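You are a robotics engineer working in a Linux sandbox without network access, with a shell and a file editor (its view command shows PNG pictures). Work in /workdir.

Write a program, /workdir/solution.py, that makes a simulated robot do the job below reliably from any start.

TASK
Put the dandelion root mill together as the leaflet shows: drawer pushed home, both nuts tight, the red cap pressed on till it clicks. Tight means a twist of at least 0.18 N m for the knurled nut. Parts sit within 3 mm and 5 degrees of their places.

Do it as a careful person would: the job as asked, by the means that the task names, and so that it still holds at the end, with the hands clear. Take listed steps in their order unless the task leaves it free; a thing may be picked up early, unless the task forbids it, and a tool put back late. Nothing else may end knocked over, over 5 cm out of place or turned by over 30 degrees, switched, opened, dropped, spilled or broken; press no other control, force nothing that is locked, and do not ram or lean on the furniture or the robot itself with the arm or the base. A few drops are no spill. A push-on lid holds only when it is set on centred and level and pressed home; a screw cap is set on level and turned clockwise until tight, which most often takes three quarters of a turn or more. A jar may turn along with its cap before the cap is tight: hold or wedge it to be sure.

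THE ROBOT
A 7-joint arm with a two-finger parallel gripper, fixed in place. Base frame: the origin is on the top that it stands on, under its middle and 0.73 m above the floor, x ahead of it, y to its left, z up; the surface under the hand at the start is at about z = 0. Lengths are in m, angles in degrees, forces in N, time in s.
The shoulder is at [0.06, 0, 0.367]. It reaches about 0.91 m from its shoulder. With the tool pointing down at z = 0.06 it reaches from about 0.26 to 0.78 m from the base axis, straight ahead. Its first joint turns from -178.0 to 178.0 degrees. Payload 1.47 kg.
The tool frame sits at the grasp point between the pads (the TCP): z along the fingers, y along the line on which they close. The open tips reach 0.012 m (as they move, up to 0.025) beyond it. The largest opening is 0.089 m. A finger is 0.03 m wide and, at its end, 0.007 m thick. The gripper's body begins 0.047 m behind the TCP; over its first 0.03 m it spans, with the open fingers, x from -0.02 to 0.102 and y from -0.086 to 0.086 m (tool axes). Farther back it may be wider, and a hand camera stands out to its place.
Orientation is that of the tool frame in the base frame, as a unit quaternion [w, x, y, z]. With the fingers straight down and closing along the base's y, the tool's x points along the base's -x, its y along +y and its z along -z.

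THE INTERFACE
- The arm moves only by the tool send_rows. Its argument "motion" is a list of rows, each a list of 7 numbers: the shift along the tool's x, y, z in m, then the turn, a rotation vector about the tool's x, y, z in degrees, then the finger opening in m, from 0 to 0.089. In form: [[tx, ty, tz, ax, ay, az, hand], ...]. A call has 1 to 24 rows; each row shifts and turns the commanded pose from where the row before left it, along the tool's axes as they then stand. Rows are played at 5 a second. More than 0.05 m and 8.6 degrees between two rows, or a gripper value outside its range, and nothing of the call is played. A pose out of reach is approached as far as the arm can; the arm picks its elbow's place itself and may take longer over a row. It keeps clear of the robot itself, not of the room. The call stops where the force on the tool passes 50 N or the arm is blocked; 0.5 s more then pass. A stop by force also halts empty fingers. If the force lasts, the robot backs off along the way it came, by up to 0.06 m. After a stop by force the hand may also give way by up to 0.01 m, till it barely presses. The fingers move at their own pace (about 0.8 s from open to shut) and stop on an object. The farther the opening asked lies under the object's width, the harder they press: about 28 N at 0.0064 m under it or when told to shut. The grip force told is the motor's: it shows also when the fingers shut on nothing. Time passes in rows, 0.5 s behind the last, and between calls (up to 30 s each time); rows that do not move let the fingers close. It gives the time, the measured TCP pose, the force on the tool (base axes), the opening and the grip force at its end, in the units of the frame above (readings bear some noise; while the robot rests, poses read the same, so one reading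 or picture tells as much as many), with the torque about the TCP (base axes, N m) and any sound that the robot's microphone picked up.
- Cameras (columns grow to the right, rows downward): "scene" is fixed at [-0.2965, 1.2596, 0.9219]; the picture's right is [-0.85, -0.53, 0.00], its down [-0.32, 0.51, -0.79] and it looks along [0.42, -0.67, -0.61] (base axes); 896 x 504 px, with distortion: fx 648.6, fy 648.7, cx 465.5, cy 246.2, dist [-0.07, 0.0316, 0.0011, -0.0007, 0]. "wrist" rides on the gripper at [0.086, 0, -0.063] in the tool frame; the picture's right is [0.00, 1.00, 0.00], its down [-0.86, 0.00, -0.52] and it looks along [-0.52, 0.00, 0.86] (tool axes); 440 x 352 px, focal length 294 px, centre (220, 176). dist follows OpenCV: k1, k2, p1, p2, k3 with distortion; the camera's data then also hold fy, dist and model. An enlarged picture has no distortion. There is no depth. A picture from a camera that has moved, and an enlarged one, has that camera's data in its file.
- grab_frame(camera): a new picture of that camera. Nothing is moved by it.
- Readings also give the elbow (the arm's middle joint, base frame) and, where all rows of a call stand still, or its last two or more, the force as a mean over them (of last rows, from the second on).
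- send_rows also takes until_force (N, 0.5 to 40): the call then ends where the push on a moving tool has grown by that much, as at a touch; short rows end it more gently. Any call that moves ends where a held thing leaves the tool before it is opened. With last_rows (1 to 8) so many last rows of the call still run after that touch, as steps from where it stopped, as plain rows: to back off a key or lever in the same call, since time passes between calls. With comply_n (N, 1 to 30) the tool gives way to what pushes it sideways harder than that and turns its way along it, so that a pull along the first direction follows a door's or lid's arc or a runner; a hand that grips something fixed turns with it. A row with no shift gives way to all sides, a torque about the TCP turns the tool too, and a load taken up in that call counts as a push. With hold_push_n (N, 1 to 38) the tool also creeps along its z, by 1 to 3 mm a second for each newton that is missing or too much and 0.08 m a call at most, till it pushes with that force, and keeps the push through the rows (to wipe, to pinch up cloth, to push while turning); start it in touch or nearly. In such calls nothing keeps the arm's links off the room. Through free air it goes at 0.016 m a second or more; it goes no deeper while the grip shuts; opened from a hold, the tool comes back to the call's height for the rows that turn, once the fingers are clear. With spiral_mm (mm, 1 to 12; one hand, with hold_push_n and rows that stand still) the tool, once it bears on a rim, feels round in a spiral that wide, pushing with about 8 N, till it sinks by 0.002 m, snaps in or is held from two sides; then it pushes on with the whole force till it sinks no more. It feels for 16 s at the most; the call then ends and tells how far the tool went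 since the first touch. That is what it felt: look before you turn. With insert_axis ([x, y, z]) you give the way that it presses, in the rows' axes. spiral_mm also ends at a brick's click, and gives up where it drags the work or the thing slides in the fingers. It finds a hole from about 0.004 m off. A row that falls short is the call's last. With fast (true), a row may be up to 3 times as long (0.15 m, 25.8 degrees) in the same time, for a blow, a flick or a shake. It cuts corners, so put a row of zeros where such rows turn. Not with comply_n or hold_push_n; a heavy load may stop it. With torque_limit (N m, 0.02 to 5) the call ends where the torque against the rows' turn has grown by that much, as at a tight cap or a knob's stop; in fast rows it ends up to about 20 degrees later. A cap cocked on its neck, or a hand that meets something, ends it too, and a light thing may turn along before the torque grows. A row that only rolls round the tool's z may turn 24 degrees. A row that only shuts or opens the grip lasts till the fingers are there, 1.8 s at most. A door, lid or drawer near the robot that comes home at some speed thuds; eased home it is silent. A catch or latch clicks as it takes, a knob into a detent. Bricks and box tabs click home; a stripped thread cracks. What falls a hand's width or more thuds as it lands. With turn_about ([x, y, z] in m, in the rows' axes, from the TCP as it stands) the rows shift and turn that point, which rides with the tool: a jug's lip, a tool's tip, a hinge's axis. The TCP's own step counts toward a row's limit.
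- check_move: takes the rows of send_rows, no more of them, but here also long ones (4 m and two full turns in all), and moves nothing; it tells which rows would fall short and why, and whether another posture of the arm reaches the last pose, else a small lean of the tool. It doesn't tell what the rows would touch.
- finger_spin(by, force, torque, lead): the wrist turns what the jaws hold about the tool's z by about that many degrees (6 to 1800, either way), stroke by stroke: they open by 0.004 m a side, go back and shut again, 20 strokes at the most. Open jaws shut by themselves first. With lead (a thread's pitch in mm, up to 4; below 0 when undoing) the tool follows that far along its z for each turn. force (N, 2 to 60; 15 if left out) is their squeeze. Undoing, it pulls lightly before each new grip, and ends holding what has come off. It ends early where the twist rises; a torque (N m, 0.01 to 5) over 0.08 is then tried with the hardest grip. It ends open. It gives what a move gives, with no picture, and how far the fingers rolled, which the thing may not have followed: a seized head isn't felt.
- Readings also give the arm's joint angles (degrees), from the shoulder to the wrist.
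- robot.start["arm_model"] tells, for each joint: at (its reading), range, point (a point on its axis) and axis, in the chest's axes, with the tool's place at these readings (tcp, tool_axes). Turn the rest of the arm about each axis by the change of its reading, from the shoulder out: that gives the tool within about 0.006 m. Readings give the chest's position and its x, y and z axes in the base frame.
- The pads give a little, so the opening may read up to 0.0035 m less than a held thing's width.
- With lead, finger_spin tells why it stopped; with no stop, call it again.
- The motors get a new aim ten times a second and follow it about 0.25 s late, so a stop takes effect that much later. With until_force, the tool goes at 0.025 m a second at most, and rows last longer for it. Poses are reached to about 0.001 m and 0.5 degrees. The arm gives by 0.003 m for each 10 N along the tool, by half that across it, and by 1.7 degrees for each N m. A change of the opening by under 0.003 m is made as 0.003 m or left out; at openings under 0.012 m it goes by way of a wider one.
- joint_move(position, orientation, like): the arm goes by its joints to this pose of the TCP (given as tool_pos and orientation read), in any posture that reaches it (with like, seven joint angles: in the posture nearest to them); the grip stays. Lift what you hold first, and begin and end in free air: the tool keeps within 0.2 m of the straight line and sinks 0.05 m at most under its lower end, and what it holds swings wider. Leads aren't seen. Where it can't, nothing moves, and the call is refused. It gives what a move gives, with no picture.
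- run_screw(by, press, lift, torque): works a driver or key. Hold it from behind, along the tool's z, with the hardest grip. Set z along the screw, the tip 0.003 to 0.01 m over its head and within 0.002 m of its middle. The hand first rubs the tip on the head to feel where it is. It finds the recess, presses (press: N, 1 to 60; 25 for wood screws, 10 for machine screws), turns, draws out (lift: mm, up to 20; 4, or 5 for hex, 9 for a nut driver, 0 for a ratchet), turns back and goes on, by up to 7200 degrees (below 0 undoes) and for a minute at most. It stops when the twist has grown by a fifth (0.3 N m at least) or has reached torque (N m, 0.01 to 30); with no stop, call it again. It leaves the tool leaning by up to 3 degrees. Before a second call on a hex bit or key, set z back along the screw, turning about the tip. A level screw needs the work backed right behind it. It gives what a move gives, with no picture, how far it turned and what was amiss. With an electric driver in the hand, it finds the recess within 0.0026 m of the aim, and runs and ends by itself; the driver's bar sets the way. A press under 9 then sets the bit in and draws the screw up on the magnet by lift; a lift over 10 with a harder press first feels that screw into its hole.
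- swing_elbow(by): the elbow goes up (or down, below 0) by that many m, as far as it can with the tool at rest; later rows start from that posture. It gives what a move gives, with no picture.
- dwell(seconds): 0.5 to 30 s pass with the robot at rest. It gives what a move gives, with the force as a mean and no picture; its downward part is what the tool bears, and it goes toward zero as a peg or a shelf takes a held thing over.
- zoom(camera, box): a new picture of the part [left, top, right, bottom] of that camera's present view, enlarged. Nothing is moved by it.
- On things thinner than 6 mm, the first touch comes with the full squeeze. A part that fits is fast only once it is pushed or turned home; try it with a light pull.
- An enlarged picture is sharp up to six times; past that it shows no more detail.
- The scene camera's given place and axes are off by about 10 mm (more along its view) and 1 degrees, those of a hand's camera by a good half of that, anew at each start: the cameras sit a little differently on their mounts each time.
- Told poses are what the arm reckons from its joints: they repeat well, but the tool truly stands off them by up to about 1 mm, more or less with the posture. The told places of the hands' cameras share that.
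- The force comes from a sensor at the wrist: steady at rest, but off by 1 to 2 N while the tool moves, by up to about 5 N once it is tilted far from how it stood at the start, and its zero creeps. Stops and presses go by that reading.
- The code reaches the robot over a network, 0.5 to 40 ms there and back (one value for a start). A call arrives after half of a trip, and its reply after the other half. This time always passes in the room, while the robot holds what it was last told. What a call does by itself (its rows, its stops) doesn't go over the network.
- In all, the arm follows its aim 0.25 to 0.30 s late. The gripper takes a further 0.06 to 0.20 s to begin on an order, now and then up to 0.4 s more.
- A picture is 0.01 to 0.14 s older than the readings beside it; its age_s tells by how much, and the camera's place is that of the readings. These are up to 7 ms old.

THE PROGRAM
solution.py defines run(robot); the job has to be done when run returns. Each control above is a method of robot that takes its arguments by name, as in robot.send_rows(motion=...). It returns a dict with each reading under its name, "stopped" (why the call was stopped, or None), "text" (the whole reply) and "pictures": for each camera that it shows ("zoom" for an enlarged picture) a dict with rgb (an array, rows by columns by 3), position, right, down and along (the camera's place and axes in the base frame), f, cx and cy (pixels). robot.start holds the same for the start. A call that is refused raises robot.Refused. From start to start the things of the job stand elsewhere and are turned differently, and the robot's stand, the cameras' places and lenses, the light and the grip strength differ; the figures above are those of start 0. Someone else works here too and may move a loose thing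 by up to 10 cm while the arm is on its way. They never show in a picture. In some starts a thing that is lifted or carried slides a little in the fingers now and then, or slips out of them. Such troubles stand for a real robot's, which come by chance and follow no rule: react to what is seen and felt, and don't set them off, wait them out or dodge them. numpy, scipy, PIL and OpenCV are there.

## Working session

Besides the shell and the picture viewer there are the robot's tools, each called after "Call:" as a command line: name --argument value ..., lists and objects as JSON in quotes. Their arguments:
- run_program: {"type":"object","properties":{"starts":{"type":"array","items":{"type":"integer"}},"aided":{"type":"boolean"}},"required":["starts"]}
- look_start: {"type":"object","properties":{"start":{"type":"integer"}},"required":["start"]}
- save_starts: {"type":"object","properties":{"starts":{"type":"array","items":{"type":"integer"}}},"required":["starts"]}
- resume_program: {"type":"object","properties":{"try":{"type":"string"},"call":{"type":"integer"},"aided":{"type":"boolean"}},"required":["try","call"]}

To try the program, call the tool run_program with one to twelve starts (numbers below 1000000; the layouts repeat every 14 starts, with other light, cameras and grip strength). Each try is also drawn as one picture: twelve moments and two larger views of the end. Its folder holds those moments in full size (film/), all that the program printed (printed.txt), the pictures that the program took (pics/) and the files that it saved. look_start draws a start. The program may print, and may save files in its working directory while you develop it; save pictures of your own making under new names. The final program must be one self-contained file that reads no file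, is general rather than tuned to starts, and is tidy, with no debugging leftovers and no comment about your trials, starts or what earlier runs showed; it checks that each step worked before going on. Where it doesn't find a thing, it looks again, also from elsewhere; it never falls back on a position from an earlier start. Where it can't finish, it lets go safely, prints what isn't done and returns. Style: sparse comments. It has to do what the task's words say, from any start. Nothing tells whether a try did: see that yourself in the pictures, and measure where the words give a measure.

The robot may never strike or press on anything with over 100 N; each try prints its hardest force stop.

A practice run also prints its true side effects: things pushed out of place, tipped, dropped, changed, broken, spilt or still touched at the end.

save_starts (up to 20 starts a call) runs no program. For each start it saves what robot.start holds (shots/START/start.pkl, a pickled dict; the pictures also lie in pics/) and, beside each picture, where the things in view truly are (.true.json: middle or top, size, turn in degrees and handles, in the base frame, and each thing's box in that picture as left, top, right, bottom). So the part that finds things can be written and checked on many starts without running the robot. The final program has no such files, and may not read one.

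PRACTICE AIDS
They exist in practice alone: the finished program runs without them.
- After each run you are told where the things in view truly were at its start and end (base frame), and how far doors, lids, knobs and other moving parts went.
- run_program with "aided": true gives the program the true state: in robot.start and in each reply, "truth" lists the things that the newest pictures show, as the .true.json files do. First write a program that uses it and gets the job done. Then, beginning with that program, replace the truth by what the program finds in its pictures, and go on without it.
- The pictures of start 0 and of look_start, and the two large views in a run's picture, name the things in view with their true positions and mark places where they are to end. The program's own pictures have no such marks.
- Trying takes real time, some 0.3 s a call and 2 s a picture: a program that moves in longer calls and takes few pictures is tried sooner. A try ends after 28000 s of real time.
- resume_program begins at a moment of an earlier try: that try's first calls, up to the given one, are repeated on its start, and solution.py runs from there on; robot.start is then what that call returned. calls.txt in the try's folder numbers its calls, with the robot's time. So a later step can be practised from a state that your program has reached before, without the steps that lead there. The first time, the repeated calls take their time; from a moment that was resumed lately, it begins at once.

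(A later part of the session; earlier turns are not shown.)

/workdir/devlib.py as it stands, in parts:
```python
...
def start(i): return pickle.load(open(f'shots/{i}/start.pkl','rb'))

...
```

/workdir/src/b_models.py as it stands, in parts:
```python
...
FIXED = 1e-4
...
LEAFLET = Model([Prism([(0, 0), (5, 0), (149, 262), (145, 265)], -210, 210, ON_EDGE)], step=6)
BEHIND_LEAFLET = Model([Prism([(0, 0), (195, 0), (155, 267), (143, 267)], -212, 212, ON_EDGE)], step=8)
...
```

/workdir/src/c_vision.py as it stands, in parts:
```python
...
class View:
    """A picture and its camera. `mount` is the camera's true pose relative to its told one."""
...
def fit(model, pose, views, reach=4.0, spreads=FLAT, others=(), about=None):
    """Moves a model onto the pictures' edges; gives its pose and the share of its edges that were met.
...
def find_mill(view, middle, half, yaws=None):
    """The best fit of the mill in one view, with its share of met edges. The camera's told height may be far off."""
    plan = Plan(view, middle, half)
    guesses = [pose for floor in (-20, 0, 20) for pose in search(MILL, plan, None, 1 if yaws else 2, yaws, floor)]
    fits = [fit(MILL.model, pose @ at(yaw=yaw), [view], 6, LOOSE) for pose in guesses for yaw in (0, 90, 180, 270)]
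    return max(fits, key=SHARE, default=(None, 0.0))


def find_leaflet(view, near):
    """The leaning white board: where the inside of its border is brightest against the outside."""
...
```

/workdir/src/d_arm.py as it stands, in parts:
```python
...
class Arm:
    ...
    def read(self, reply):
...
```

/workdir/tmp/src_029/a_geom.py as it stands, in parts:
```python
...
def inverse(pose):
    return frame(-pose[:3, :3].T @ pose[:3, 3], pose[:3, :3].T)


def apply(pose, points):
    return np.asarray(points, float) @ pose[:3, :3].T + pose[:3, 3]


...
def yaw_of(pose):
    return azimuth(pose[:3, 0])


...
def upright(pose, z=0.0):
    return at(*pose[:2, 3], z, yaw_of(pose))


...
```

View /workdir/runs/041_start5/film.png

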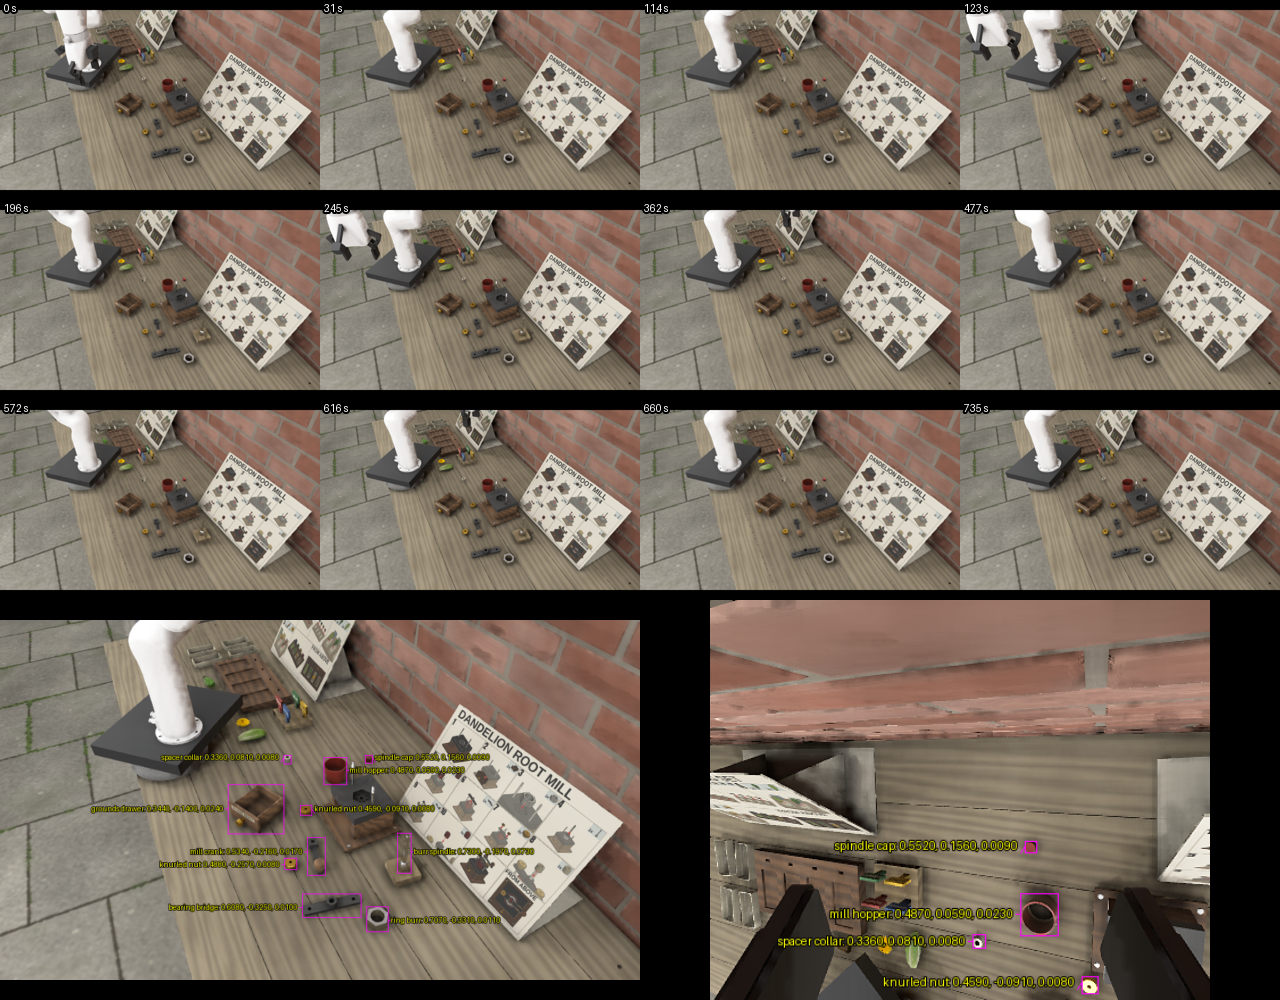

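```bash
cd /workdir; cat tmp/offline.py | head -40; cat devlib.py | head -60; ls shots | wc -l; sed -n 1,224p src/b_models.py
```

```text
import pickle, sys, glob, numpy as np, os
_cwd=os.getcwd(); os.chdir('/tmp')
exec(''.join(open(f).read() for f in sorted(glob.glob('/workdir/src/*.py')))+open('/workdir/tmp/log.py').read())
os.chdir(_cwd)
def state(run,n):
    d=glob.glob(f'/workdir/runs/{run}*')[0]; s=pickle.load(open(d+'/log.pkl','rb'))['states'][n]
    class R:
        start=dict(pickle.load(open('/workdir/shots/0/start.pkl','rb')),**s['start']); Refused=Exception
    A=Assembly(R()); _restore(A,s); return A
import cv2; cv2.setNumThreads(1)
import pickle, cv2, numpy as np, glob, json, time, sys
for _f in ['src/a_geom.py','src/b_models.py','src/c_vision.py']:
    try: exec(compile(open('/workdir/'+_f).read(),_f,'exec'))
    except FileNotFoundError: pass
from mont import mont
np.set_printoptions(precision=2,suppress=True,linewidth=200)
def draw(view, items, k=2):
    im=np.clip(view.image-20,0,255).astype(np.uint8)[:,:,::-1]
    im=cv2.resize(im,None,fx=k,fy=k,interpolation=cv2.INTER_CUBIC)
    for model,pose in items:
        t=Trace(view,model,pose,[o for o in items if o[0] is not model])
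        if len(t.points)<2: continue
        t.match(pose,0.6)
        for p,ok in zip(view.project(apply(pose,t.points)),t.agrees(pose)):
            cv2.circle(im,tuple(np.round(((p+.5)*k-.5)*8).astype(int)),8,(0,255,0) if ok else (255,0,255),-1,cv2.LINE_AA,3)
    return im
def fitdims(make, dims, pose, views, free, mount=None, reach=(3,3,2,1.2,.8,.6,.6), freedom=FLAT):
    """fit model dimensions: match at fixed correspondences via nearest model point shift"""
    dims=dict(dims)
    from scipy.spatial import cKDTree
    for r in reach:
        m=make(dims)
        tr=[t for t in (Trace(v,m,pose) for v in views) if len(t.points)>5]
        for t in tr: t.match(pose,r)
        shifts=[]
        for key in free:
            d2=dict(dims); d2[key]+=0.01; m2=make(d2); row=[]
            for t in tr:
                e=apply(inverse(pose),t.view.eye)
                P=np.vstack([s.edges(e,m.step)[0] for s in m2.solids]+[s.edges(None,m.step)[0] for s in m2.holes])
                dd,i=cKDTree(P).query(t.points); row.append((P[i]-t.points)/0.01*(dd<0.05)[:,None])
            shifts.append(row)
        base=[t.points.copy() for t in tr]
        def res(d):
            out=[]
            for j,t in enumerate(tr):
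                t.points=base[j]+sum(d[12+k]*shifts[k][j] for k in range(len(free)))
                out.append(t.errors(pose@frame(d[:3],d[3:6]),t.view.pose@frame(d[6:9],d[9:12])))
            return np.concatenate(out)
        x=solve(res,tr,np.zeros(12+len(free)),list(freedom)+([5,5,5,1,1,1] if mount is not None else [1e-4]*6)+[2]*len(free))
        pose=pose@frame(x[:3],x[3:6])
        if mount is not None: mount[:]=mount@frame(x[6:9],x[9:12])
        for k,key in enumerate(free): dims[key]+=x[12+k]
    print({k:round(float(v),2) for k,v in dims.items()}, pose[:3,3], rotvec(pose))
    return dims,pose

def start(i): return pickle.load(open(f'shots/{i}/start.pkl','rb'))

NAMES={'grounds drawer':DRAWER,'ring burr':BURR,'burr spindle':SPINDLE,'mill hopper':HOPPER,'bearing bridge':BRIDGE,'spacer collar':COLLAR,'mill crank':CRANK,'knurled nut':NUT,'spindle cap':CAP}
def truth(i):
    out=[]
    for t in json.load(open(f'/workdir/shots/{i}/pics/000_scene.true.json'))['things']:
        k=NAMES.get(t['name'])
        if k is None: continue
        p=at(t['centre'][0]*1000,t['centre'][1]*1000,0,t['yaw'])
        if k is DRAWER: p=p@at(0,-32)
        if k is CRANK: p=p@at(-39.5,0)
        if k is SPINDLE: k=HOLDER
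        out.append((k,p))
14

# ---------------------------------------------------------------- the things

STUD_X, STUD_TOP, DECK, SOCKET, FOOT = 47.0, 149.5, 82.0, 74.0, 9.7
SLACK = 14.0
LEANS = (0, -15, 15, -25, 25, -35, 35, -45)
FIXED = 1e-4
FLAT = (30, 30, 0.7, FIXED, FIXED, 20)
FORWARD = frame(turn=(90, 0, 0))
ON_EDGE = frame(turn=np.array([[0.0, 0, 1], [1, 0, 0], [0, 1, 0]]))


def bore(radius, z0, z1, **options):
    return Round(radius, z0 - 0.01, z1 + 0.01, **options)


def ring_of(radius, z, count=12):
    return [heading(360 * k / count) * radius + UP * z for k in range(count)]


class Kind:
    """One sort of thing. Its frame stands on the bench, z up.

    period: the yaw after which it looks the same, 0 if round. levels: heights of the edges seen from above.
    paint: a colour and points that show it. grips: those that it is fitted with. spare_grips: those that only move it.
    mistakes: yaws at which its outline looks nearly the same.
    """

    freedom = FLAT

    def __init__(self, name, model, period, levels, paint=None, grips=(), spare_grips=(), mistakes=(0,)):
        self.name, self.model, self.period, self.paint = name, model, period, paint
        self.grips, self.spare_grips, self.mistakes = list(grips), list(spare_grips), mistakes
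        points, tangents = model.edges(UP * FAR)
        flat = np.abs(tangents[:, 2]) < 0.1
        chosen = [flat & (np.abs(points[:, 2] - z) < 0.3) for z in levels]
        self.outline = [(z, points[c], tangents[c]) for z, c in zip(levels, chosen)]
        self.height = model.cloud[:, 2].max()
        self.part, self.rest, self.falls, self.rightings = self, np.eye(4), [], []


class Fall(Kind):
    """A way that a part may lie after a fall: turned by `yaw`, then tipped by `lean` so that its top goes toward x.

    `rest` is the part's pose in this kind's frame. rightings: the grips by which it is tipped back.
    """

    def __init__(self, part, lean, period, rightings, yaw=0.0, slope=0.0, model=None, grips=(), colour=None, coloured=None):
        model, turn = model or part.model, frame(turn=(0, lean, 0)) @ at(yaw=yaw) @ frame(turn=(0, slope, 0))
        rest = raised(turn, -apply(turn, model.cloud)[:, 2].min())
        model, coloured = Turned(model, rest), Turned(coloured or model, rest)
        grid = np.mgrid[tuple(slice(low, high, 2) for low, high in zip(model.cloud.min(0), model.cloud.max(0)))].reshape(3, -1).T
        inside = grid[coloured.distance(grid) < -1]
        skin = inside[~model.blocks(inside + 2.5 * UP, UP * FAR)]
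        spare = [Grip(g.point, g.width, {(side + k) % 360 for side in g.sides for k in (0, 180)}) for g in (*rightings, *grips)]
        if lean == 90 and part is not CRANK:
            spare.append(Grip((model.middle[0], 0, 2), 2 * model.middle[0], (90, 270)))
        super().__init__(part.name, model, period, (), (colour or part.paint[0], skin[::len(skin) // 20 + 1]), grips, spare,
                         range(0, 360, 45 if model.radius < 45 else 180) if period else (0,))
        points, tangents = model.edges(UP * FAR)
        levels = np.where(np.abs(tangents[:, 2]) < 0.7, np.round(points[:, 2] / 5) * 5, np.nan)
        self.outline = [(z, points[levels == z], tangents[levels == z]) for z in np.unique(levels[levels >= 0])]
        self.part, self.rest, self.rightings = part, rest, rightings
        self.freedom = (30, 30, 0.7, 1.5, 1.5, 20) if model.radius > 45 else (30, 30, FIXED, FIXED, FIXED, 20)
        part.falls.append(self)


class Grip:
    """Where the finger tips go, the width between them, and the camera's possible sides (None: any).

    offset: how far toward the camera's side the fingers stand. pitches: the hand's possible leans.
    turn: how the hand is turned from upright, in its own axes, to set a fallen thing down the right way.
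    """

    def __init__(self, point, width, sides=None, offset=0.0, pitches=(0,), turn=(0, 65, 0), slack=SLACK):
        self.point, self.width, self.offset, self.pitches, self.turn = np.array(point, float), width, offset, pitches, turn
        self.sides, self.opening = range(0, 360, 15) if sides is None else sides, width + slack

    def cramped(self):
        """Ways to take this grip with less room: opened less, by the pads' edge or higher up."""
        return [Grip(self.point + UP * up, self.width, self.sides, offset, slack=6) for up in (0, 4) for offset in (0, -10, 10)]

    def fits(self, model, hold):
        """Tells whether the open hand is clear of a model, and the shut pads would meet it."""
        tool = np.eye(4)
        return clearance(hand(round(self.opening)), tool, model, hold) > 0.5 > clearance(pads(self.width - 3), tool, model, hold)


def mill_model(wood):
    """The wooden parts have rounded edges, so close fits leave their rims out."""
    return Model([box(-60, 60, -52, 57, 62, DECK), box(-79.5, 79.5, -84.5, 64.5, 0, FOOT, rims=wood)]
                 + [box(*sorted((k * 43, k * 58)), -50, 55, FOOT, 62, rims=wood) for k in (-1, 1)]
                 + [Round(2.85, DECK, STUD_TOP, at(k * STUD_X), rims=(1,)) for k in (-1, 1)]
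                 + [Round(4, FOOT, 12, at(x, y), rims=(1,), flanks=False) for x in (-70, 70) for y in (-70, 55)],
                 [hexagon(40.6, SOCKET, DECK + 0.01), bore(4, 62, SOCKET, rims=(1,))]
                 + [bore(1.75, 62, SOCKET, pose=frame(p), rims=(1,)) for p in ring_of(13.5, 0, 8)], 2.5)


MILL = Kind("mill", mill_model((0, 1)), 360, (FOOT, 12, DECK))
IRONWORK = mill_model(())

KNOB = at(z=20) @ FORWARD
DRAWER = Kind("drawer", Model(
    [Board(k * 37.35, k * 41.6, 0, 89.8, 0, 44, 1.9) for k in (-1, 1)] + [Board(-41.6, 41.6, *y, 0, 44, 1.9) for y in ((-3, 4.3), (85.4, 89.8))]
    + [box(-38, 38, 3, 86, 0, 6, rims=()), Board(-50.2, 50.2, -7, 0, 0, 48.4, 1.4), Round(5.1, 7, 15.5, KNOB, ()),
       Round(5.1, 15.5, 18, KNOB, (), 9, False), Round(9, 18, 27.1, KNOB, (1,))],
    [box(-37.35, 37.35, 4.3, 85.4, 6, 20, rims=(0,))]),
    360, (44, 48.4), ("brown", [(x, y, 44) for x in (-25, 0, 25) for y in (20, 45, 70)]),
    [Grip((x, -1.4, 33), 11.3, (0, 180)) for x in (20, -20)],
    [Grip((0, 87.6, 23), 4.5, (0, 180))] + [Grip((x, y, 23), 4.5, (90, 270)) for x in (-39.5, 39.5) for y in (45, 25, 65)],
    (0, 90, 180, 270))

BURR = Kind("ring burr", Model([hexagon(40, 0, 21)], [bore(14.3, 0, 21)], 1.5),
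            60, (21,), ("pale", ring_of(17, 21)), [Grip((0, 0, 10.5), 40, range(30, 390, 60))],
            [Grip((0, 0, 3), 40, range(30, 390, 60))])

SPINDLE = Kind("spindle", Model(
    [Round(3.7, 0, 8, rims=(), flanks=False), Round(12.05, 8, 21, top_radius=12.6, rims=(0,), flanks=False),
     Round(12.6, 21, 32, top_radius=5.2, rims=(1,), flanks=False), Round(5, 32, 70, rims=()),
     Round(5, 70, 98, rims=(1,), flanks=False), square(7.05, 98, 112.2),
     Round(2, 112.2, 120, rims=()), Round(2, 120, 121, top_radius=1.2, rims=(1,))], step=1.0),
    90, (), None, [Grip((0, 0, 78), 10, range(0, 360, 90), pitches=LEANS)])

SPINDLE_TIP = Model([Round(5, 90, 98, rims=(1,), flanks=False), square(7.05, 98, 112.2), Round(2, 112.2, 114, rims=(), flanks=False),
                     Round(2, 114, 120, rims=()), Round(2, 120, 121, top_radius=1.2, rims=(1,))], step=0.6)

HOLDER = Kind("spindle holder", Model(
    [square(60, 0, 20), Round(12.3, 20, 33, top_radius=11.8, rims=(0,)), Round(11.8, 33, 44, top_radius=5.2, rims=()),
     Round(5, 44, 109.5), square(7.05, 109.5, 124.2), Round(2, 124.2, 133, rims=(1,))], step=2.0),
    90, (20,), ("pine", ring_of(22, 20)))

EMPTY_HOLDER = Model([square(60, 0, 20)])

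HOPPER = Kind("hopper", Model([Round(27.2, 0, 12, rims=(0,)), Round(27.2, 12, 28, None, (), 29.85), Round(29.85, 28, 46, rims=(1,))],
                              [bore(24.35, 0, 12, rims=(0,)), bore(24.35, 12, 28, rims=(), top_radius=26.93), bore(26.93, 28, 46, rims=(1,))]),
              0, (46,), ("red", ring_of(28.4, 46)), [Grip((0, 0, 35), 59.5)], [Grip((0, 0, 24), 59.5)])

BRIDGE = Kind("bridge", Model([box(-60, 60, -11, 11, 0, 8), Round(10.5, 8, 20)],
                              [bore(5.25, 0, 20)] + [bore(3.65, 0, 8, pose=at(k * STUD_X)) for k in (-1, 1)], 1.5),
              180, (8, 20), ("iron", [(x, y, 8) for x in (-55, -35, -22, 22, 35, 55) for y in (-6, 6)]),
              [Grip((0, 0, 2), 22, (0, 180))], [Grip((0, 0, 10), 21)])

NUT = Kind("nut", Model([Round(7, 0, 5.3, rims=(), flanks=False), Round(12.8, 5.3, 14, rims=(0,)),
                         Round(12.25, 14, 15, rims=(1,), flanks=False)], [bore(3.3, 0, 15)] * 4, 1.0),
           0, (15,), ("brass", ring_of(8, 15)), [Grip((0, 0, 5), 25.5)], [Grip((0, 0, 2), 25.5)])

COLLAR = Kind("collar", Model([Round(10, 0, 16)], [bore(5.35, 0, 16)], 1.0),
              0, (16,), ("pale", ring_of(7.7, 16)), [Grip((0, 0, 4), 20)])

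CRANK = Kind("crank", Model(
    [square(21.7, 0, 12.8), box(10.85, 87.2, -7, 7, 0, 3.8), Round(6, 3.8, 20.5, at(77.8), (), 12.1),
     Round(12.1, 20.5, 31.2, at(77.8), (1,), 11.9), Round(11.9, 31.2, 34, at(77.8), (), 6, False)],
    [square(7.6, -0.01, 12.81)], 1.5),
    360, (3.8, 12.8, 31.2), ("iron", [(x, 0, 3.8) for x in range(15, 60, 6)]),
    [Grip((0, 0, 2), 22, (0, 180))], [Grip((35, 0, 1), 14, (0, 180)), Grip((0, 0, 5.5), 22, (90, 270))], (0, 180))

CAP = Kind("cap", Model([Round(9, 0, 14.3), Round(9, 14.3, 17, top_radius=4, rims=(), flanks=False)], step=1.0),
           0, (14.3,), ("red", ring_of(6.5, 15.5)), [Grip((0, 0, 3), 18)])

WHOLE_NUT = Model([Round(7.2, 0, 5.3, rims=(0,)), Round(12.7, 5.3, 14.2, rims=(0,)), Round(12.25, 14.2, 15, rims=(1,), flanks=False)], [bore(3.2, 0, 15)], 1.0)
WHOLE_CAP = Model(CAP.model.solids + [Round(4, 16, 17, rims=(1,), flanks=False)], [bore(2.2, 0, 10, rims=(0,))] * 3, 1.0)
WHOLE_SPINDLE = Model([Round(3.7, 0, 8, rims=()), Round(12.05, 8, 12, None, (0,), 12.8), Round(12.8, 12, 21, None, (), 11.8),
                       Round(11.8, 21, 28, None, (), 9), Round(9, 28, 32, None, (1,), 5.2), Round(5, 32, 97, rims=(1,)),
                       Round(4, 97, 112.2, rims=(1,), flanks=False), Round(2, 112.2, 120.5, rims=(1,))], step=1.5)

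for spin, point, width in ((-5.5, (22, 38, 73), 44), (185.5, (22, -38, 73), 44), (-90, (24.2, 0, 84), 48.4)):
    Fall(DRAWER, 90, 360, [Grip(point, width, (180 + 90 * k,), turn=(50 * k, 0, 0)) for k in (-1, 1)], yaw=spin, colour="cherry")
Fall(HOPPER, 83.4, 360, [Grip((31, 0, 18), 59.5, (0,))])
Fall(HOPPER, 90, 360, [Grip((31, 0, 18), 59.5, (0,))])
Fall(HOPPER, 180, 0, [Grip((0, 0, 24), 55)])
Fall(BURR, 90, 360, [Grip((10.5, 0, 10), 46, (0,), 5.5)])
Fall(BRIDGE, 90, 360, [Grip((15, 0, 3), 21, (0,), 10, turn=(0, 58, 0))], yaw=90)
Fall(BRIDGE, 180, 180, [Grip((0, 0, 13), 22, (0, 180), turn=(side * 48, 0, 0)) for side in (-1, 1)])
Fall(NUT, 39, 360, [Grip((8, 0, 4), 25.5, (0,), 2, turn=(0, 36, 0))], model=WHOLE_NUT)
Fall(NUT, 90, 360, [Grip((10, 0, 5), 25.5, (0,), 8)], model=WHOLE_NUT)
Fall(NUT, 180, 0, [Grip((0, 0, 1.2), 25.5, None, 4, (15,))])
Fall(COLLAR, 90, 180, [Grip((8, 0, 3), 20, (0, 180), 9)])
Fall(CAP, 90, 360, [Grip((8, 0, 2.5), 18, (0,), 9)], model=WHOLE_CAP)
Fall(CAP, 180, 0, [Grip((0, 0, 4), 18, None, 7)], model=WHOLE_CAP)
for side in (1, -1):
    Fall(CRANK, 90, 360, [Grip((23, 77.8 * side, 3), 24, (0,), 4)], yaw=90.9 * side, coloured=Model(CRANK.model.solids[:2]))
Fall(CRANK, 180, 360, [Grip((0, 0, 4), 22, (0, 180), turn=(side * 40, 0, 0)) for side in (-1, 1)], slope=13.4)
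Fall(SPINDLE, 95.5, 360, [], model=WHOLE_SPINDLE, grips=[Grip((62, 0, 1.2), 10, (180,), pitches=(-45, -55, -35))], colour="steel")

UNKNOWN = Model([Round(50, 0, 50)], step=4)
DRAWER_WAY = Model([box(-56, 56, -182, -80, 0, 60)], step=3)
LEAFLET = Model([Prism([(0, 0), (5, 0), (149, 262), (145, 265)], -210, 210, ON_EDGE)], step=6)
BEHIND_LEAFLET = Model([Prism([(0, 0), (195, 0), (155, 267), (143, 267)], -212, 212, ON_EDGE)], step=8)
OTHERS_WORK = Model([box(-1200, -480, -200, 400, 0, 70), box(-1200, -510, 100, 400, 0, 275)], step=25)
WALL = Model([box(-1200, 1200, 0, 100, 0, 900)], step=60)
STAND = Model([box(-137, 138, -117, 218, 66, 102), Round(65, 0, 430, at(60)), Round(36, 102, 1100, at(-100, 180))], step=4)


def tip_depth(gap):
    """How far the finger tips reach beyond the TCP: the fingers hang on a parallel linkage."""
    return float(np.sqrt(55 ** 2 - (gap / 2 - 8.9) ** 2) - 30)


def finger_boxes(gap, boxes):
    return [box(-half, half, *sorted((k * (gap / 2 + y0), k * (gap / 2 + y1))), tip_depth(gap) - z0, tip_depth(gap) - z1)
            for k in (-1, 1) for half, y0, y1, z0, z1 in boxes]


FINGER = [(15, 0, 7, 38, 0), (9, 7, 13, 38, 10), (16, 3, 19, 54, 38), (12, 17, 35, 72, 52)]


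@lru_cache(None)
def pads(gap):
    return Model(finger_boxes(gap, FINGER[:1]), step=1.5)


@lru_cache(None)
def finger_screen(gap):
    return Model(finger_boxes(gap, [(x + 1, y0 - 0.6, y1 + 1, z0 + 1, z1 - 1) for x, y0, y1, z0, z1 in FINGER]), step=4)


@lru_cache(None)
def hand(gap):
    wide = max(52, gap / 2 + 42)
    body = [box(-20, 20, -52, 52, -95, -47), box(-12, 12, -wide, wide, -95, -50), box(-38, 38, -52, 52, -155, -85),
            box(-58, -20, -23, 23, -135, -85), box(68, 110, -22, 22, -105, -52), box(35, 80, -12, 12, -150, -85),
            Round(56, -300, -155)]
    return Model(finger_boxes(gap, FINGER) + body, step=3)
```

```bash
cd /workdir; cat > tmp/leaf.py <<'EOF'
exec(open('/workdir/devlib.py').read())
for i in range(14):
    v=View(start(i)['pictures']['scene'])
    t0=time.time(); m,sh=find_mill(v,(350,0),650); t1=time.time(); l=find_leaflet(v,m[:3,3]); t2=time.time()
    l2,s2=fit(LEAFLET,l,[v],1,(30, 30, FIXED, FIXED, FIXED, 10))
    d=inverse(upright(m))@upright(l)
    rear=apply(d,BEHIND_LEAFLET.cloud)[:,1].max()
    hubd=rear-apply(inverse(upright(m)),(60,0,0))[1]
    print(i,round(sh,2),d[:2,3].round(),round(yaw_of(d),1),round(s2,2),'wall from hub',round(hubd),'millyaw',round(yaw_of(m)),f'{t1-t0:.1f} {t2-t1:.1f}')
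EOF
./py tmp/leaf.py
```

```text
0 0.73 [368.  94.] 1.3 0.61 wall from hub 622 millyaw -89 15.0 1.7
1 0.69 [297. 130.] 0.2 0.61 wall from hub 637 millyaw -45 15.1 1.8
2 0.65 [319.  95.] 1.1 0.59 wall from hub 691 millyaw -1 15.1 1.7
3 0.65 [345. 101.] 6.0 0.64 wall from hub 706 millyaw -1 15.7 1.8
4 0.73 [292. 114.] 4.4 0.59 wall from hub 697 millyaw 0 14.0 1.7
5 0.67 [219. 112.] 3.8 0.6 wall from hub 634 millyaw -44 14.6 1.7
6 0.7 [261. 131.] -1.6 0.65 wall from hub 648 millyaw -90 14.3 1.7
7 0.71 [291. 126.] -0.2 0.65 wall from hub 703 millyaw 0 12.8 1.7
8 0.73 [303. 111.] 3.8 0.65 wall from hub 693 millyaw 0 13.6 1.7
9 0.68 [271. 136.] 1.9 0.75 wall from hub 671 millyaw 0 14.2 1.7
10 0.71 [354. 128.] 4.5 0.81 wall from hub 733 millyaw -1 14.0 1.6
11 0.68 [285. 132.] 0.0 0.78 wall from hub 685 millyaw 0 14.0 1.6
12 0.64 [316. 127.] 5.2 0.79 wall from hub 720 millyaw 0 14.4 1.6
13 0.72 [308. 126.] 0.3 0.54 wall from hub 678 millyaw 0 13.5 1.7
```

```bash
cd /workdir; cat src/f_hands.py src/g_mill.py | head -330
```

```text
# ---------------------------------------------------------------- taking things up and setting them down

HOVER, WIDE = 80.0, 60.0


class Handling(Bench):
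    """Takes things up, keeps track of how they sit in the fingers, and puts them aside."""

    def grasp_pose(self, pose, grip, side, pitch):
        """The tool's pose on a thing; when it is pitched, the fingers' low corner takes the tips' place."""
        side += yaw_of(pose)
        tips = apply(pose, grip.point) + heading(side) * (grip.offset - pitch / 4) + UP * 15 * abs(np.sin(np.radians(pitch)))
        return tool_down(tips, side, pitch) @ at(z=-tip_depth(grip.width))

    def clear_way(self, thing, tool, opening):
        """The hand's room on its way in to a pose, where the arm can follow that way."""
        way = [tool @ at(z=-back) for back in (0, HOVER / 2, HOVER)]
        if any(self.arm.chain.solve(pose) is None for pose in way[::2]):
            return -1.0
        return min(self.room(pose, gap, [thing, thing.base]) for pose, gap in zip(way, (opening, opening, max(opening, WIDE))))

    def best_grasp(self, thing, grips, pitches=None, suits=lambda hold, grip: True):
        """The handiest free way to grip a thing, as grip, side and pitch."""
        def effort(option):
            roll = self.arm.chain.roll(self.grasp_pose(thing.pose, *option))
            return 4 * abs(option[2]) + 0.2 * abs(wrap(roll - 50 * thing.misses)) + max(0, abs(roll) - 90) + 10 * grips.index(option[0])

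        best = (1.5, None)
        for option in sorted(((g, side, pitch) for g in grips for side in g.sides for pitch in pitches or g.pitches), key=effort):
            tool, grip = self.grasp_pose(thing.pose, *option), option[0]
            if self.room(tool, grip.opening, [thing, thing.base]) < best[0] or not grip.fits(thing.model, inverse(tool) @ thing.pose):
                continue
            room = self.clear_way(thing, tool, grip.opening)
            if room > best[0] and suits(inverse(tool) @ thing.pose, grip):
                best = (room, option)
            if best[0] > 12:
                break
        return best[1]

    def inspect(self, thing):
        """Measures a thing from close by; tells whether it is about where it was thought to be."""
        view = self.picture(thing.model, thing.pose, 16)
        others = self.surroundings([thing, thing.rider])
        merit, pose, kind = self.identify(thing, [Plan(view, thing.middle, thing.model.radius + 40)], others)
        if merit < 0.45:
            pose, kind = thing.pose, thing.kind
        guesses = [pose @ at(*off) for off in crosswise(4)] + [thing.pose] * (kind is thing.kind)
        pose, share = max((fit(kind.model, guess, [view], 1.5, kind.freedom, others) for guess in guesses), key=SHARE)
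        if merit < 0.45 and share < 0.65:
            return False
        if kind is thing.kind:
            middle = kind.model.middle * (kind.period == 180)
            turned = wrap(yaw_of(pose) - yaw_of(thing.pose), kind.period) if kind.period else 0.0
            pose = at(*apply(pose, middle), yaw_of(thing.pose) + turned) @ frame(-middle)
        thing.pose, thing.kind = pose, kind
        return True

    def locate(self, thing):
        if thing.pose is None:
            self.find([thing.base], thing.base.near)
        if thing.pose is None:
            raise Trouble(f"the {thing.kind.name} wasn't found", 4)

    def take(self, thing, option):
        """Grips a thing and lifts it, unless a close look shows it otherwise than thought; tells whether it did."""
        kind, before = thing.kind, thing.pose
        self.travel(self.grasp_pose(before, *option) @ at(z=-HOVER))
        self.arm.fingers(max(option[0].opening, WIDE))
        if before[2, 3] < 30 and not self.inspect(thing.base):
            thing.misses += 1
            thing.base.lose(thing.middle)
            return False
        if thing.base is not thing and thing.misses >= 4:
            thing.leave_base()
            thing.lose(thing.middle)
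            return False
        if thing.kind is not kind or apart(before, thing.pose) > 8 or abs(wrap(yaw_of(thing.pose) - yaw_of(before))) > 8:
            return False
        self.close_on(thing, self.grasp_pose(thing.pose, *option), option[0])
        self.lift()
        return True

    def close_on(self, thing, tool, grip):
        arm = self.arm
        arm.fingers(grip.opening)
        above = thing.kind.height - grip.point[2] + 8
        reached = arm.move(tool @ at(z=-max(above, 30)), step=15) and arm.move(tool, step=2.5, until_force=5)
        if reached or apart(arm.pose, tool) < 2.5:
            arm.fingers(grip.width - 8)
            if -5 < arm.gap - grip.width < 3:
                self.held, self.hold, self.width = thing, inverse(arm.pose) @ thing.pose, grip.width
                self.hold[1, 3] = (inverse(tool) @ thing.pose)[1, 3]
                return thing.leave_base()
            arm.fingers(grip.opening)
        arm.move(arm.aim @ at(z=-HOVER), step=15)
        thing.misses += 1
        raise Trouble(f"the {thing.kind.name} wasn't gripped")

    def holding(self):
        return self.held is not None and self.arm.gap > max(self.width - 6, 1.5)

    def require_hold(self):
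        if not self.holding():
            raise Trouble(f"the {self.held.kind.name} slipped out of the fingers")

    def lift(self):
        """Raises the held thing a little, and draws it out sideways if it lies under the robot's stand."""
        arm, thing = self.arm, self.held
        start = raised(arm.aim, 25 if thing.kind is SPINDLE else 8)
        out = unit((thing.middle - np.clip(thing.middle, (-100, -100, 0), (100, 180, 0))) * (1, 1, 0))
        for way in range(0, 100, 10):
            end = shifted(start, out * way)
            if all(clearance(thing.model, raised(end, up) @ self.hold, STAND, np.eye(4)) > 8 for up in (20, 45, 70)):
                break
        if not arm.follow([start, end], step=6):
            raise Trouble(f"the {thing.kind.name} didn't come up ({arm.stopped})")

    def check_hold(self):
        """Measures how the held thing sits in the fingers, where it may have slid or turned; tells whether it was made out."""
        self.require_hold()
        thing, tool = self.held, self.arm.pose
        pose, others = tool @ self.hold, self.surroundings([thing])
        view = self.picture(thing.model, pose, 12)
        pinch = tool @ at(z=tip_depth(self.width) - 6)

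        def fitted(guess, slide, turn, reach, spreads):
            moved = pinch @ frame(slide, (0, turn, 0)) @ inverse(pinch)
            return fit(thing.model, moved @ guess, [view], reach, spreads, others, pinch)

        best, share = max((fitted(pose, (x, y, 0), 0, 2, (2, 2, 0.3, 0.3, 0.7, 1))
                           for x, y in crosswise(1.8) + [(-4, 0), (4, 0)]), key=SHARE)
        if share < 0.85:
            slides = [(0, 0, z) for z in range(0, 37 if thing.kind is SPINDLE else 13, 4)] + [(-5, 0, 3), (5, 0, 3)]
            slid = [fitted(best, slide, turn, 3, (4, 1, 4, 0.5, 8, 0.5)) for slide in slides for turn in (0, -8, 8)]
            loose, loose_share = max(slid, key=SHARE)
            if loose_share > share + 0.1:
                best, share = loose, loose_share
        if share > 0.5:
            self.hold = inverse(tool) @ best
        return share > 0.5

    def let_go(self, back=HOVER):
        """Opens the fingers a little and draws them off the thing."""
        arm, thing = self.arm, self.held
        thing.pose = arm.pose @ self.hold
        self.held = None
        arm.fingers(self.width + 9)
        arm.move(arm.aim @ at(z=-back), step=12)
        arm.rest()

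    def free_spots(self, thing, reach=600):
        """Poses on the bench in front of the mill, away from other things, with the nearest to the thing first."""
        chain, middle, kind = self.arm.chain, thing.model.middle * (1, 1, 0), thing.kind
        places = apply(self.mill.pose, [(x, y, 0) for x in range(-270, 331, 30) for y in range(-280, 61, 30)])
        places = [p for p in places if 290 < np.linalg.norm(p - chain.hub) < reach]
        keep_off = self.fixtures + self.taken_spots + self.bodies([thing]) + [(DRAWER_WAY, self.mill.pose)] * (not self.drawer.fitted)
        # It is turned so that the wrist can reach each grip that may come next.
        if kind is kind.part:
            next_sides = (0, 180) if kind.period == 360 else ()
        else:
            next_sides = [grip.sides[0] for grip in (*kind.rightings, *kind.grips) if kind.period]
        yaws = [yaw for yaw in range(0, 360, 15) if all(abs(wrap(yaw + side)) < 100 for side in next_sides)]
        for margin in (45, 25):
            for place in sorted(places, key=lambda p: np.linalg.norm(p - thing.middle)):
                poses = [at(*place[:2], 0, chain.bearing(place) + yaw) @ frame(-middle) for yaw in yaws]
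                pose = min(poses, key=lambda p: abs(chain.roll(p @ inverse(self.hold))))
                if min(clearance(thing.model, pose, *other) for other in keep_off) > margin:
                    yield pose

    def set_down(self, tool, back=HOVER):
        """Lowers the held thing from just above a pose till it touches, and lets go unless that came too soon."""
        arm = self.arm
        if arm.move(raised(tool, 6), step=4, until_force=4):
            arm.move(raised(tool, -4), step=1, until_force=3)
        self.require_hold()
        if arm.pose[2, 3] - tool[2, 3] > 12:
            self.taken_spots.append((UNKNOWN, at(*apply(arm.pose @ self.hold, self.held.model.middle)[:2])))
            raise Trouble(f"something lies where the {self.held.kind.name} was to go")
        self.let_go(back)

    def put_aside(self):
        """Sets the held thing down on a free spot within easy reach, or else where it was taken from."""
        thing = self.held
        spots = (pose for pose in self.free_spots(thing) if self.clear_way(thing, pose @ inverse(self.hold), self.width + SLACK) > 12)
        pose = next(spots, thing.pose)
        self.travel(raised(pose, 30) @ inverse(self.hold))
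        self.check_hold()
        self.set_down(pose @ inverse(self.hold))
        thing.pose = upright(thing.pose)

    def stand_up(self, grip):
        """Turns the held, fallen thing past its tipping point and lets it settle on a free spot."""
        thing, chain = self.held, self.arm.chain
        turned = tool_down((0, 0, 0), 0) @ frame(turn=grip.turn)
        body, tips = apply(turned @ self.hold, thing.model.cloud), apply(turned, hand(round(self.width + 9)).cloud)
        turned = shifted(turned, -body.mean(0) * (1, 1, 0) - UP * min(body[:, 2].min(), tips[:, 2].min() - 1.5))
        for pose in self.free_spots(thing, 680):
            place = apply(pose, thing.model.middle) * (1, 1, 0)
            spot = at(*place, chain.bearing(place))
            above, tool = spot @ tool_down((-60, 0, 110), 0), spot @ turned
            way = [above, tool] + [raised(tool @ at(z=-25), up) for up in (0, 50, 100)]
            if all(chain.solve(p) is not None and self.room(p, self.width + 9, [thing]) > 20 for p in way):
                self.travel(above)
                self.travel(raised(tool, 25))
                self.set_down(tool, 25)
                thing.lose(place)
                return self.travel(raised(above, 80))
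        raise Trouble(f"there is no room to stand the {thing.kind.name} up")

    def shift(self, thing, hemmed_in=False):
        """Moves a thing to a free spot, with a leaning hand if need be; where that has no room, its neighbour goes first."""
        for _ in range(5):
            self.locate(thing)
            grips = (thing.kind.spare_grips + thing.kind.grips) * (thing.base is thing)
            option = self.best_grasp(thing, grips, LEANS) or self.best_grasp(thing, [c for g in grips for c in g.cramped()], LEANS)
            if option is not None and self.take(thing, option):
                return self.put_aside()
            if option is None:
                movable = [t for t in self.loose if t is not thing and t.pose is not None and t.kind.grips and not t.fitted]
                gaps = [clearance(thing.model, thing.pose, t.model, t.pose) for t in movable]
                if hemmed_in or min(gaps, default=FAR) > 50:
                    thing.base.lose(thing.middle)
                    break
                return self.shift(movable[int(np.argmin(gaps))], True)
        raise Trouble(f"the {thing.kind.name} can't be reached")


# ---------------------------------------------------------------- the job

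SPINDLE_SEAT, NUT_SEAT, PLAY, TIGHT, TRIES = 66.0, 136.0, 2.8, 0.26, 10
DROOP = frame((0, 0, 0.7), (0, 4, 0))


class Assembly(Handling):
    """The leaflet's steps. Seats are poses in the mill's frame."""

    def __init__(self, robot):
        super().__init__(robot)
        self.drawer, self.holder, self.hopper, self.bridge = Thing(DRAWER), Thing(HOLDER), Thing(HOPPER), Thing(BRIDGE)
        self.crank, self.burr, self.nuts = Thing(CRANK), Thing(BURR), [Thing(NUT), Thing(NUT)]
        self.collar, self.cap, self.spindle = Thing(COLLAR), Thing(CAP), Thing(SPINDLE)
        self.loose = [self.drawer, self.holder, self.hopper, self.bridge, self.crank, self.burr, *self.nuts, self.collar, self.cap]
        self.things += self.loose + [self.spindle]
        self.spindle.base, self.holder.rider = self.holder, self.spindle
        self.nut_tools, self.tip, self.clicks_before_cap = {}, at(z=SPINDLE_SEAT), 0
        self.todo = [
            ("finding the mill", self.locate_mill),
            ("finding the parts", self.survey),
            ("the drawer in its slot", self.slide_drawer_in),
            ("the drawer pushed home", self.push_drawer_home),
            ("the ring burr", lambda: self.stack(self.burr, at(z=SOCKET), 8)),
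            ("the spindle", lambda: self.stack(self.spindle, at(z=SPINDLE_SEAT), 29)),
            ("the hopper", lambda: self.stack(self.hopper, at(z=DECK), 100, 5)),
            ("the bridge", self.fit_bridge),
            ("the left nut", lambda: self.start_nut(self.nuts[0], -STUD_X)),
            ("the left nut run down", lambda: self.run_down(self.nuts[0])),
            ("the right nut", lambda: self.start_nut(self.nuts[1], STUD_X)),
            ("both nuts tight", self.tighten_nuts),
            ("the collar", lambda: self.stack(self.collar, at(z=148), 39)),
            ("the crank", self.fit_crank),
            ("the cap", lambda: self.stack(self.cap, at(z=179.5), 7.5)),
            ("the cap pressed on", self.press_cap),
            ("the crank in line with the bridge", self.aim_crank)]

    def survey(self):
        self.find([thing for thing in self.loose if not thing.fitted and (thing.kind is not HOLDER or thing.rider)])

    def seatings(self, thing, hold, width, seat, rise):
        """The turns of a seat, given in the base frame, that the hand can serve with this hold; the handiest come first."""
        def effort(pose):
            tool = pose @ inverse(hold)
            room = min(self.room(raised(tool, up), width + 9, [thing]) for up in (0, rise / 2, rise))
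            reached = all(self.arm.chain.solve(p) is not None for p in (tool, raised(tool, rise), tool @ at(z=-HOVER)))
            return abs(self.arm.chain.roll(tool)) + 6 * max(0, 12 - room) if reached and room > 0.5 else np.inf

        rolled = thing is self.spindle and thing.near is not None
        poses = [seat @ at(yaw=yaw) for yaw in range(0, 360, 15 if rolled else thing.kind.part.period or 15)]
        rated = sorted(((effort(pose), k) for k, pose in enumerate(poses)))
        return [poses[k] for cost, k in rated if cost < np.inf]

    def fetch(self, thing, seat, rise):
        """Takes a thing up, after standing it up or moving it if need be; gives the seat as turned to suit the grip."""
        def suits(hold, grip):
            return not thing.kind.period or self.seatings(thing, hold @ thing.kind.rest, grip.width, self.mill.pose @ seat, rise)

        for _ in range(12):
            if self.held is thing:
                break
            self.locate(thing)
            kind = thing.kind
            option = self.best_grasp(thing, kind.grips, suits=suits) or self.best_grasp(thing, kind.rightings)
            if option is None:
                self.shift(thing)
            elif self.take(thing, option) and kind.rightings:
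                self.stand_up(option[0])
        if self.held is not thing:
            raise Trouble(f"the {thing.kind.name} couldn't be taken up")
        rest = thing.kind.rest
        self.hold, thing.pose, thing.kind = self.hold @ rest, thing.pose @ rest, thing.kind.part
        seats = self.seatings(thing, self.hold, self.width, self.mill.pose @ seat, rise)
        if not seats:
            raise Trouble(f"the {thing.kind.name} can't reach its seat in this grip")
        return inverse(self.mill.pose) @ seats[0]

    def line_up(self, thing, seat, rise):
        """Brings a thing over its seat; gives the seat's pose as the camera shows it from there."""
        seat = self.fetch(thing, seat, rise)
        self.travel(self.mill.pose @ raised(seat, rise) @ inverse(self.hold))
        if not self.check_hold():
            raise Trouble(f"the {thing.kind.name} couldn't be made out in the fingers")
        mill = self.measure_mill()
        pose = mill @ seat
        if thing in (self.collar, self.crank, self.cap):
            tip = self.measure_tip(mill)
            pose = at(*tip[:2, 3], pose[2, 3], yaw_of(pose) + wrap(yaw_of(tip) - yaw_of(pose), 90) * (thing is self.crank))
        if self.room(pose @ inverse(self.hold), self.width + 9, [thing]) < 0:
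            raise Trouble(f"the {thing.kind.name} has slid in the fingers")
        return pose

    def measure_mill(self):
        """The mill's pose as the camera shows it from here, which takes out the arm's own errors."""
        others = self.surroundings([self.mill])
        mill, share = fit(IRONWORK, self.mill.pose, [self.picture()], 2.5, (3, 3, 1, FIXED, FIXED, 1), others)
        return mill if share > 0.4 else self.mill.pose

    def measure_tip(self, mill):
        """Where the spindle's tip stands and how its square is turned; where it is hidden, as it was last seen."""
        pose, others = mill @ self.tip, self.surroundings([self.spindle])
```

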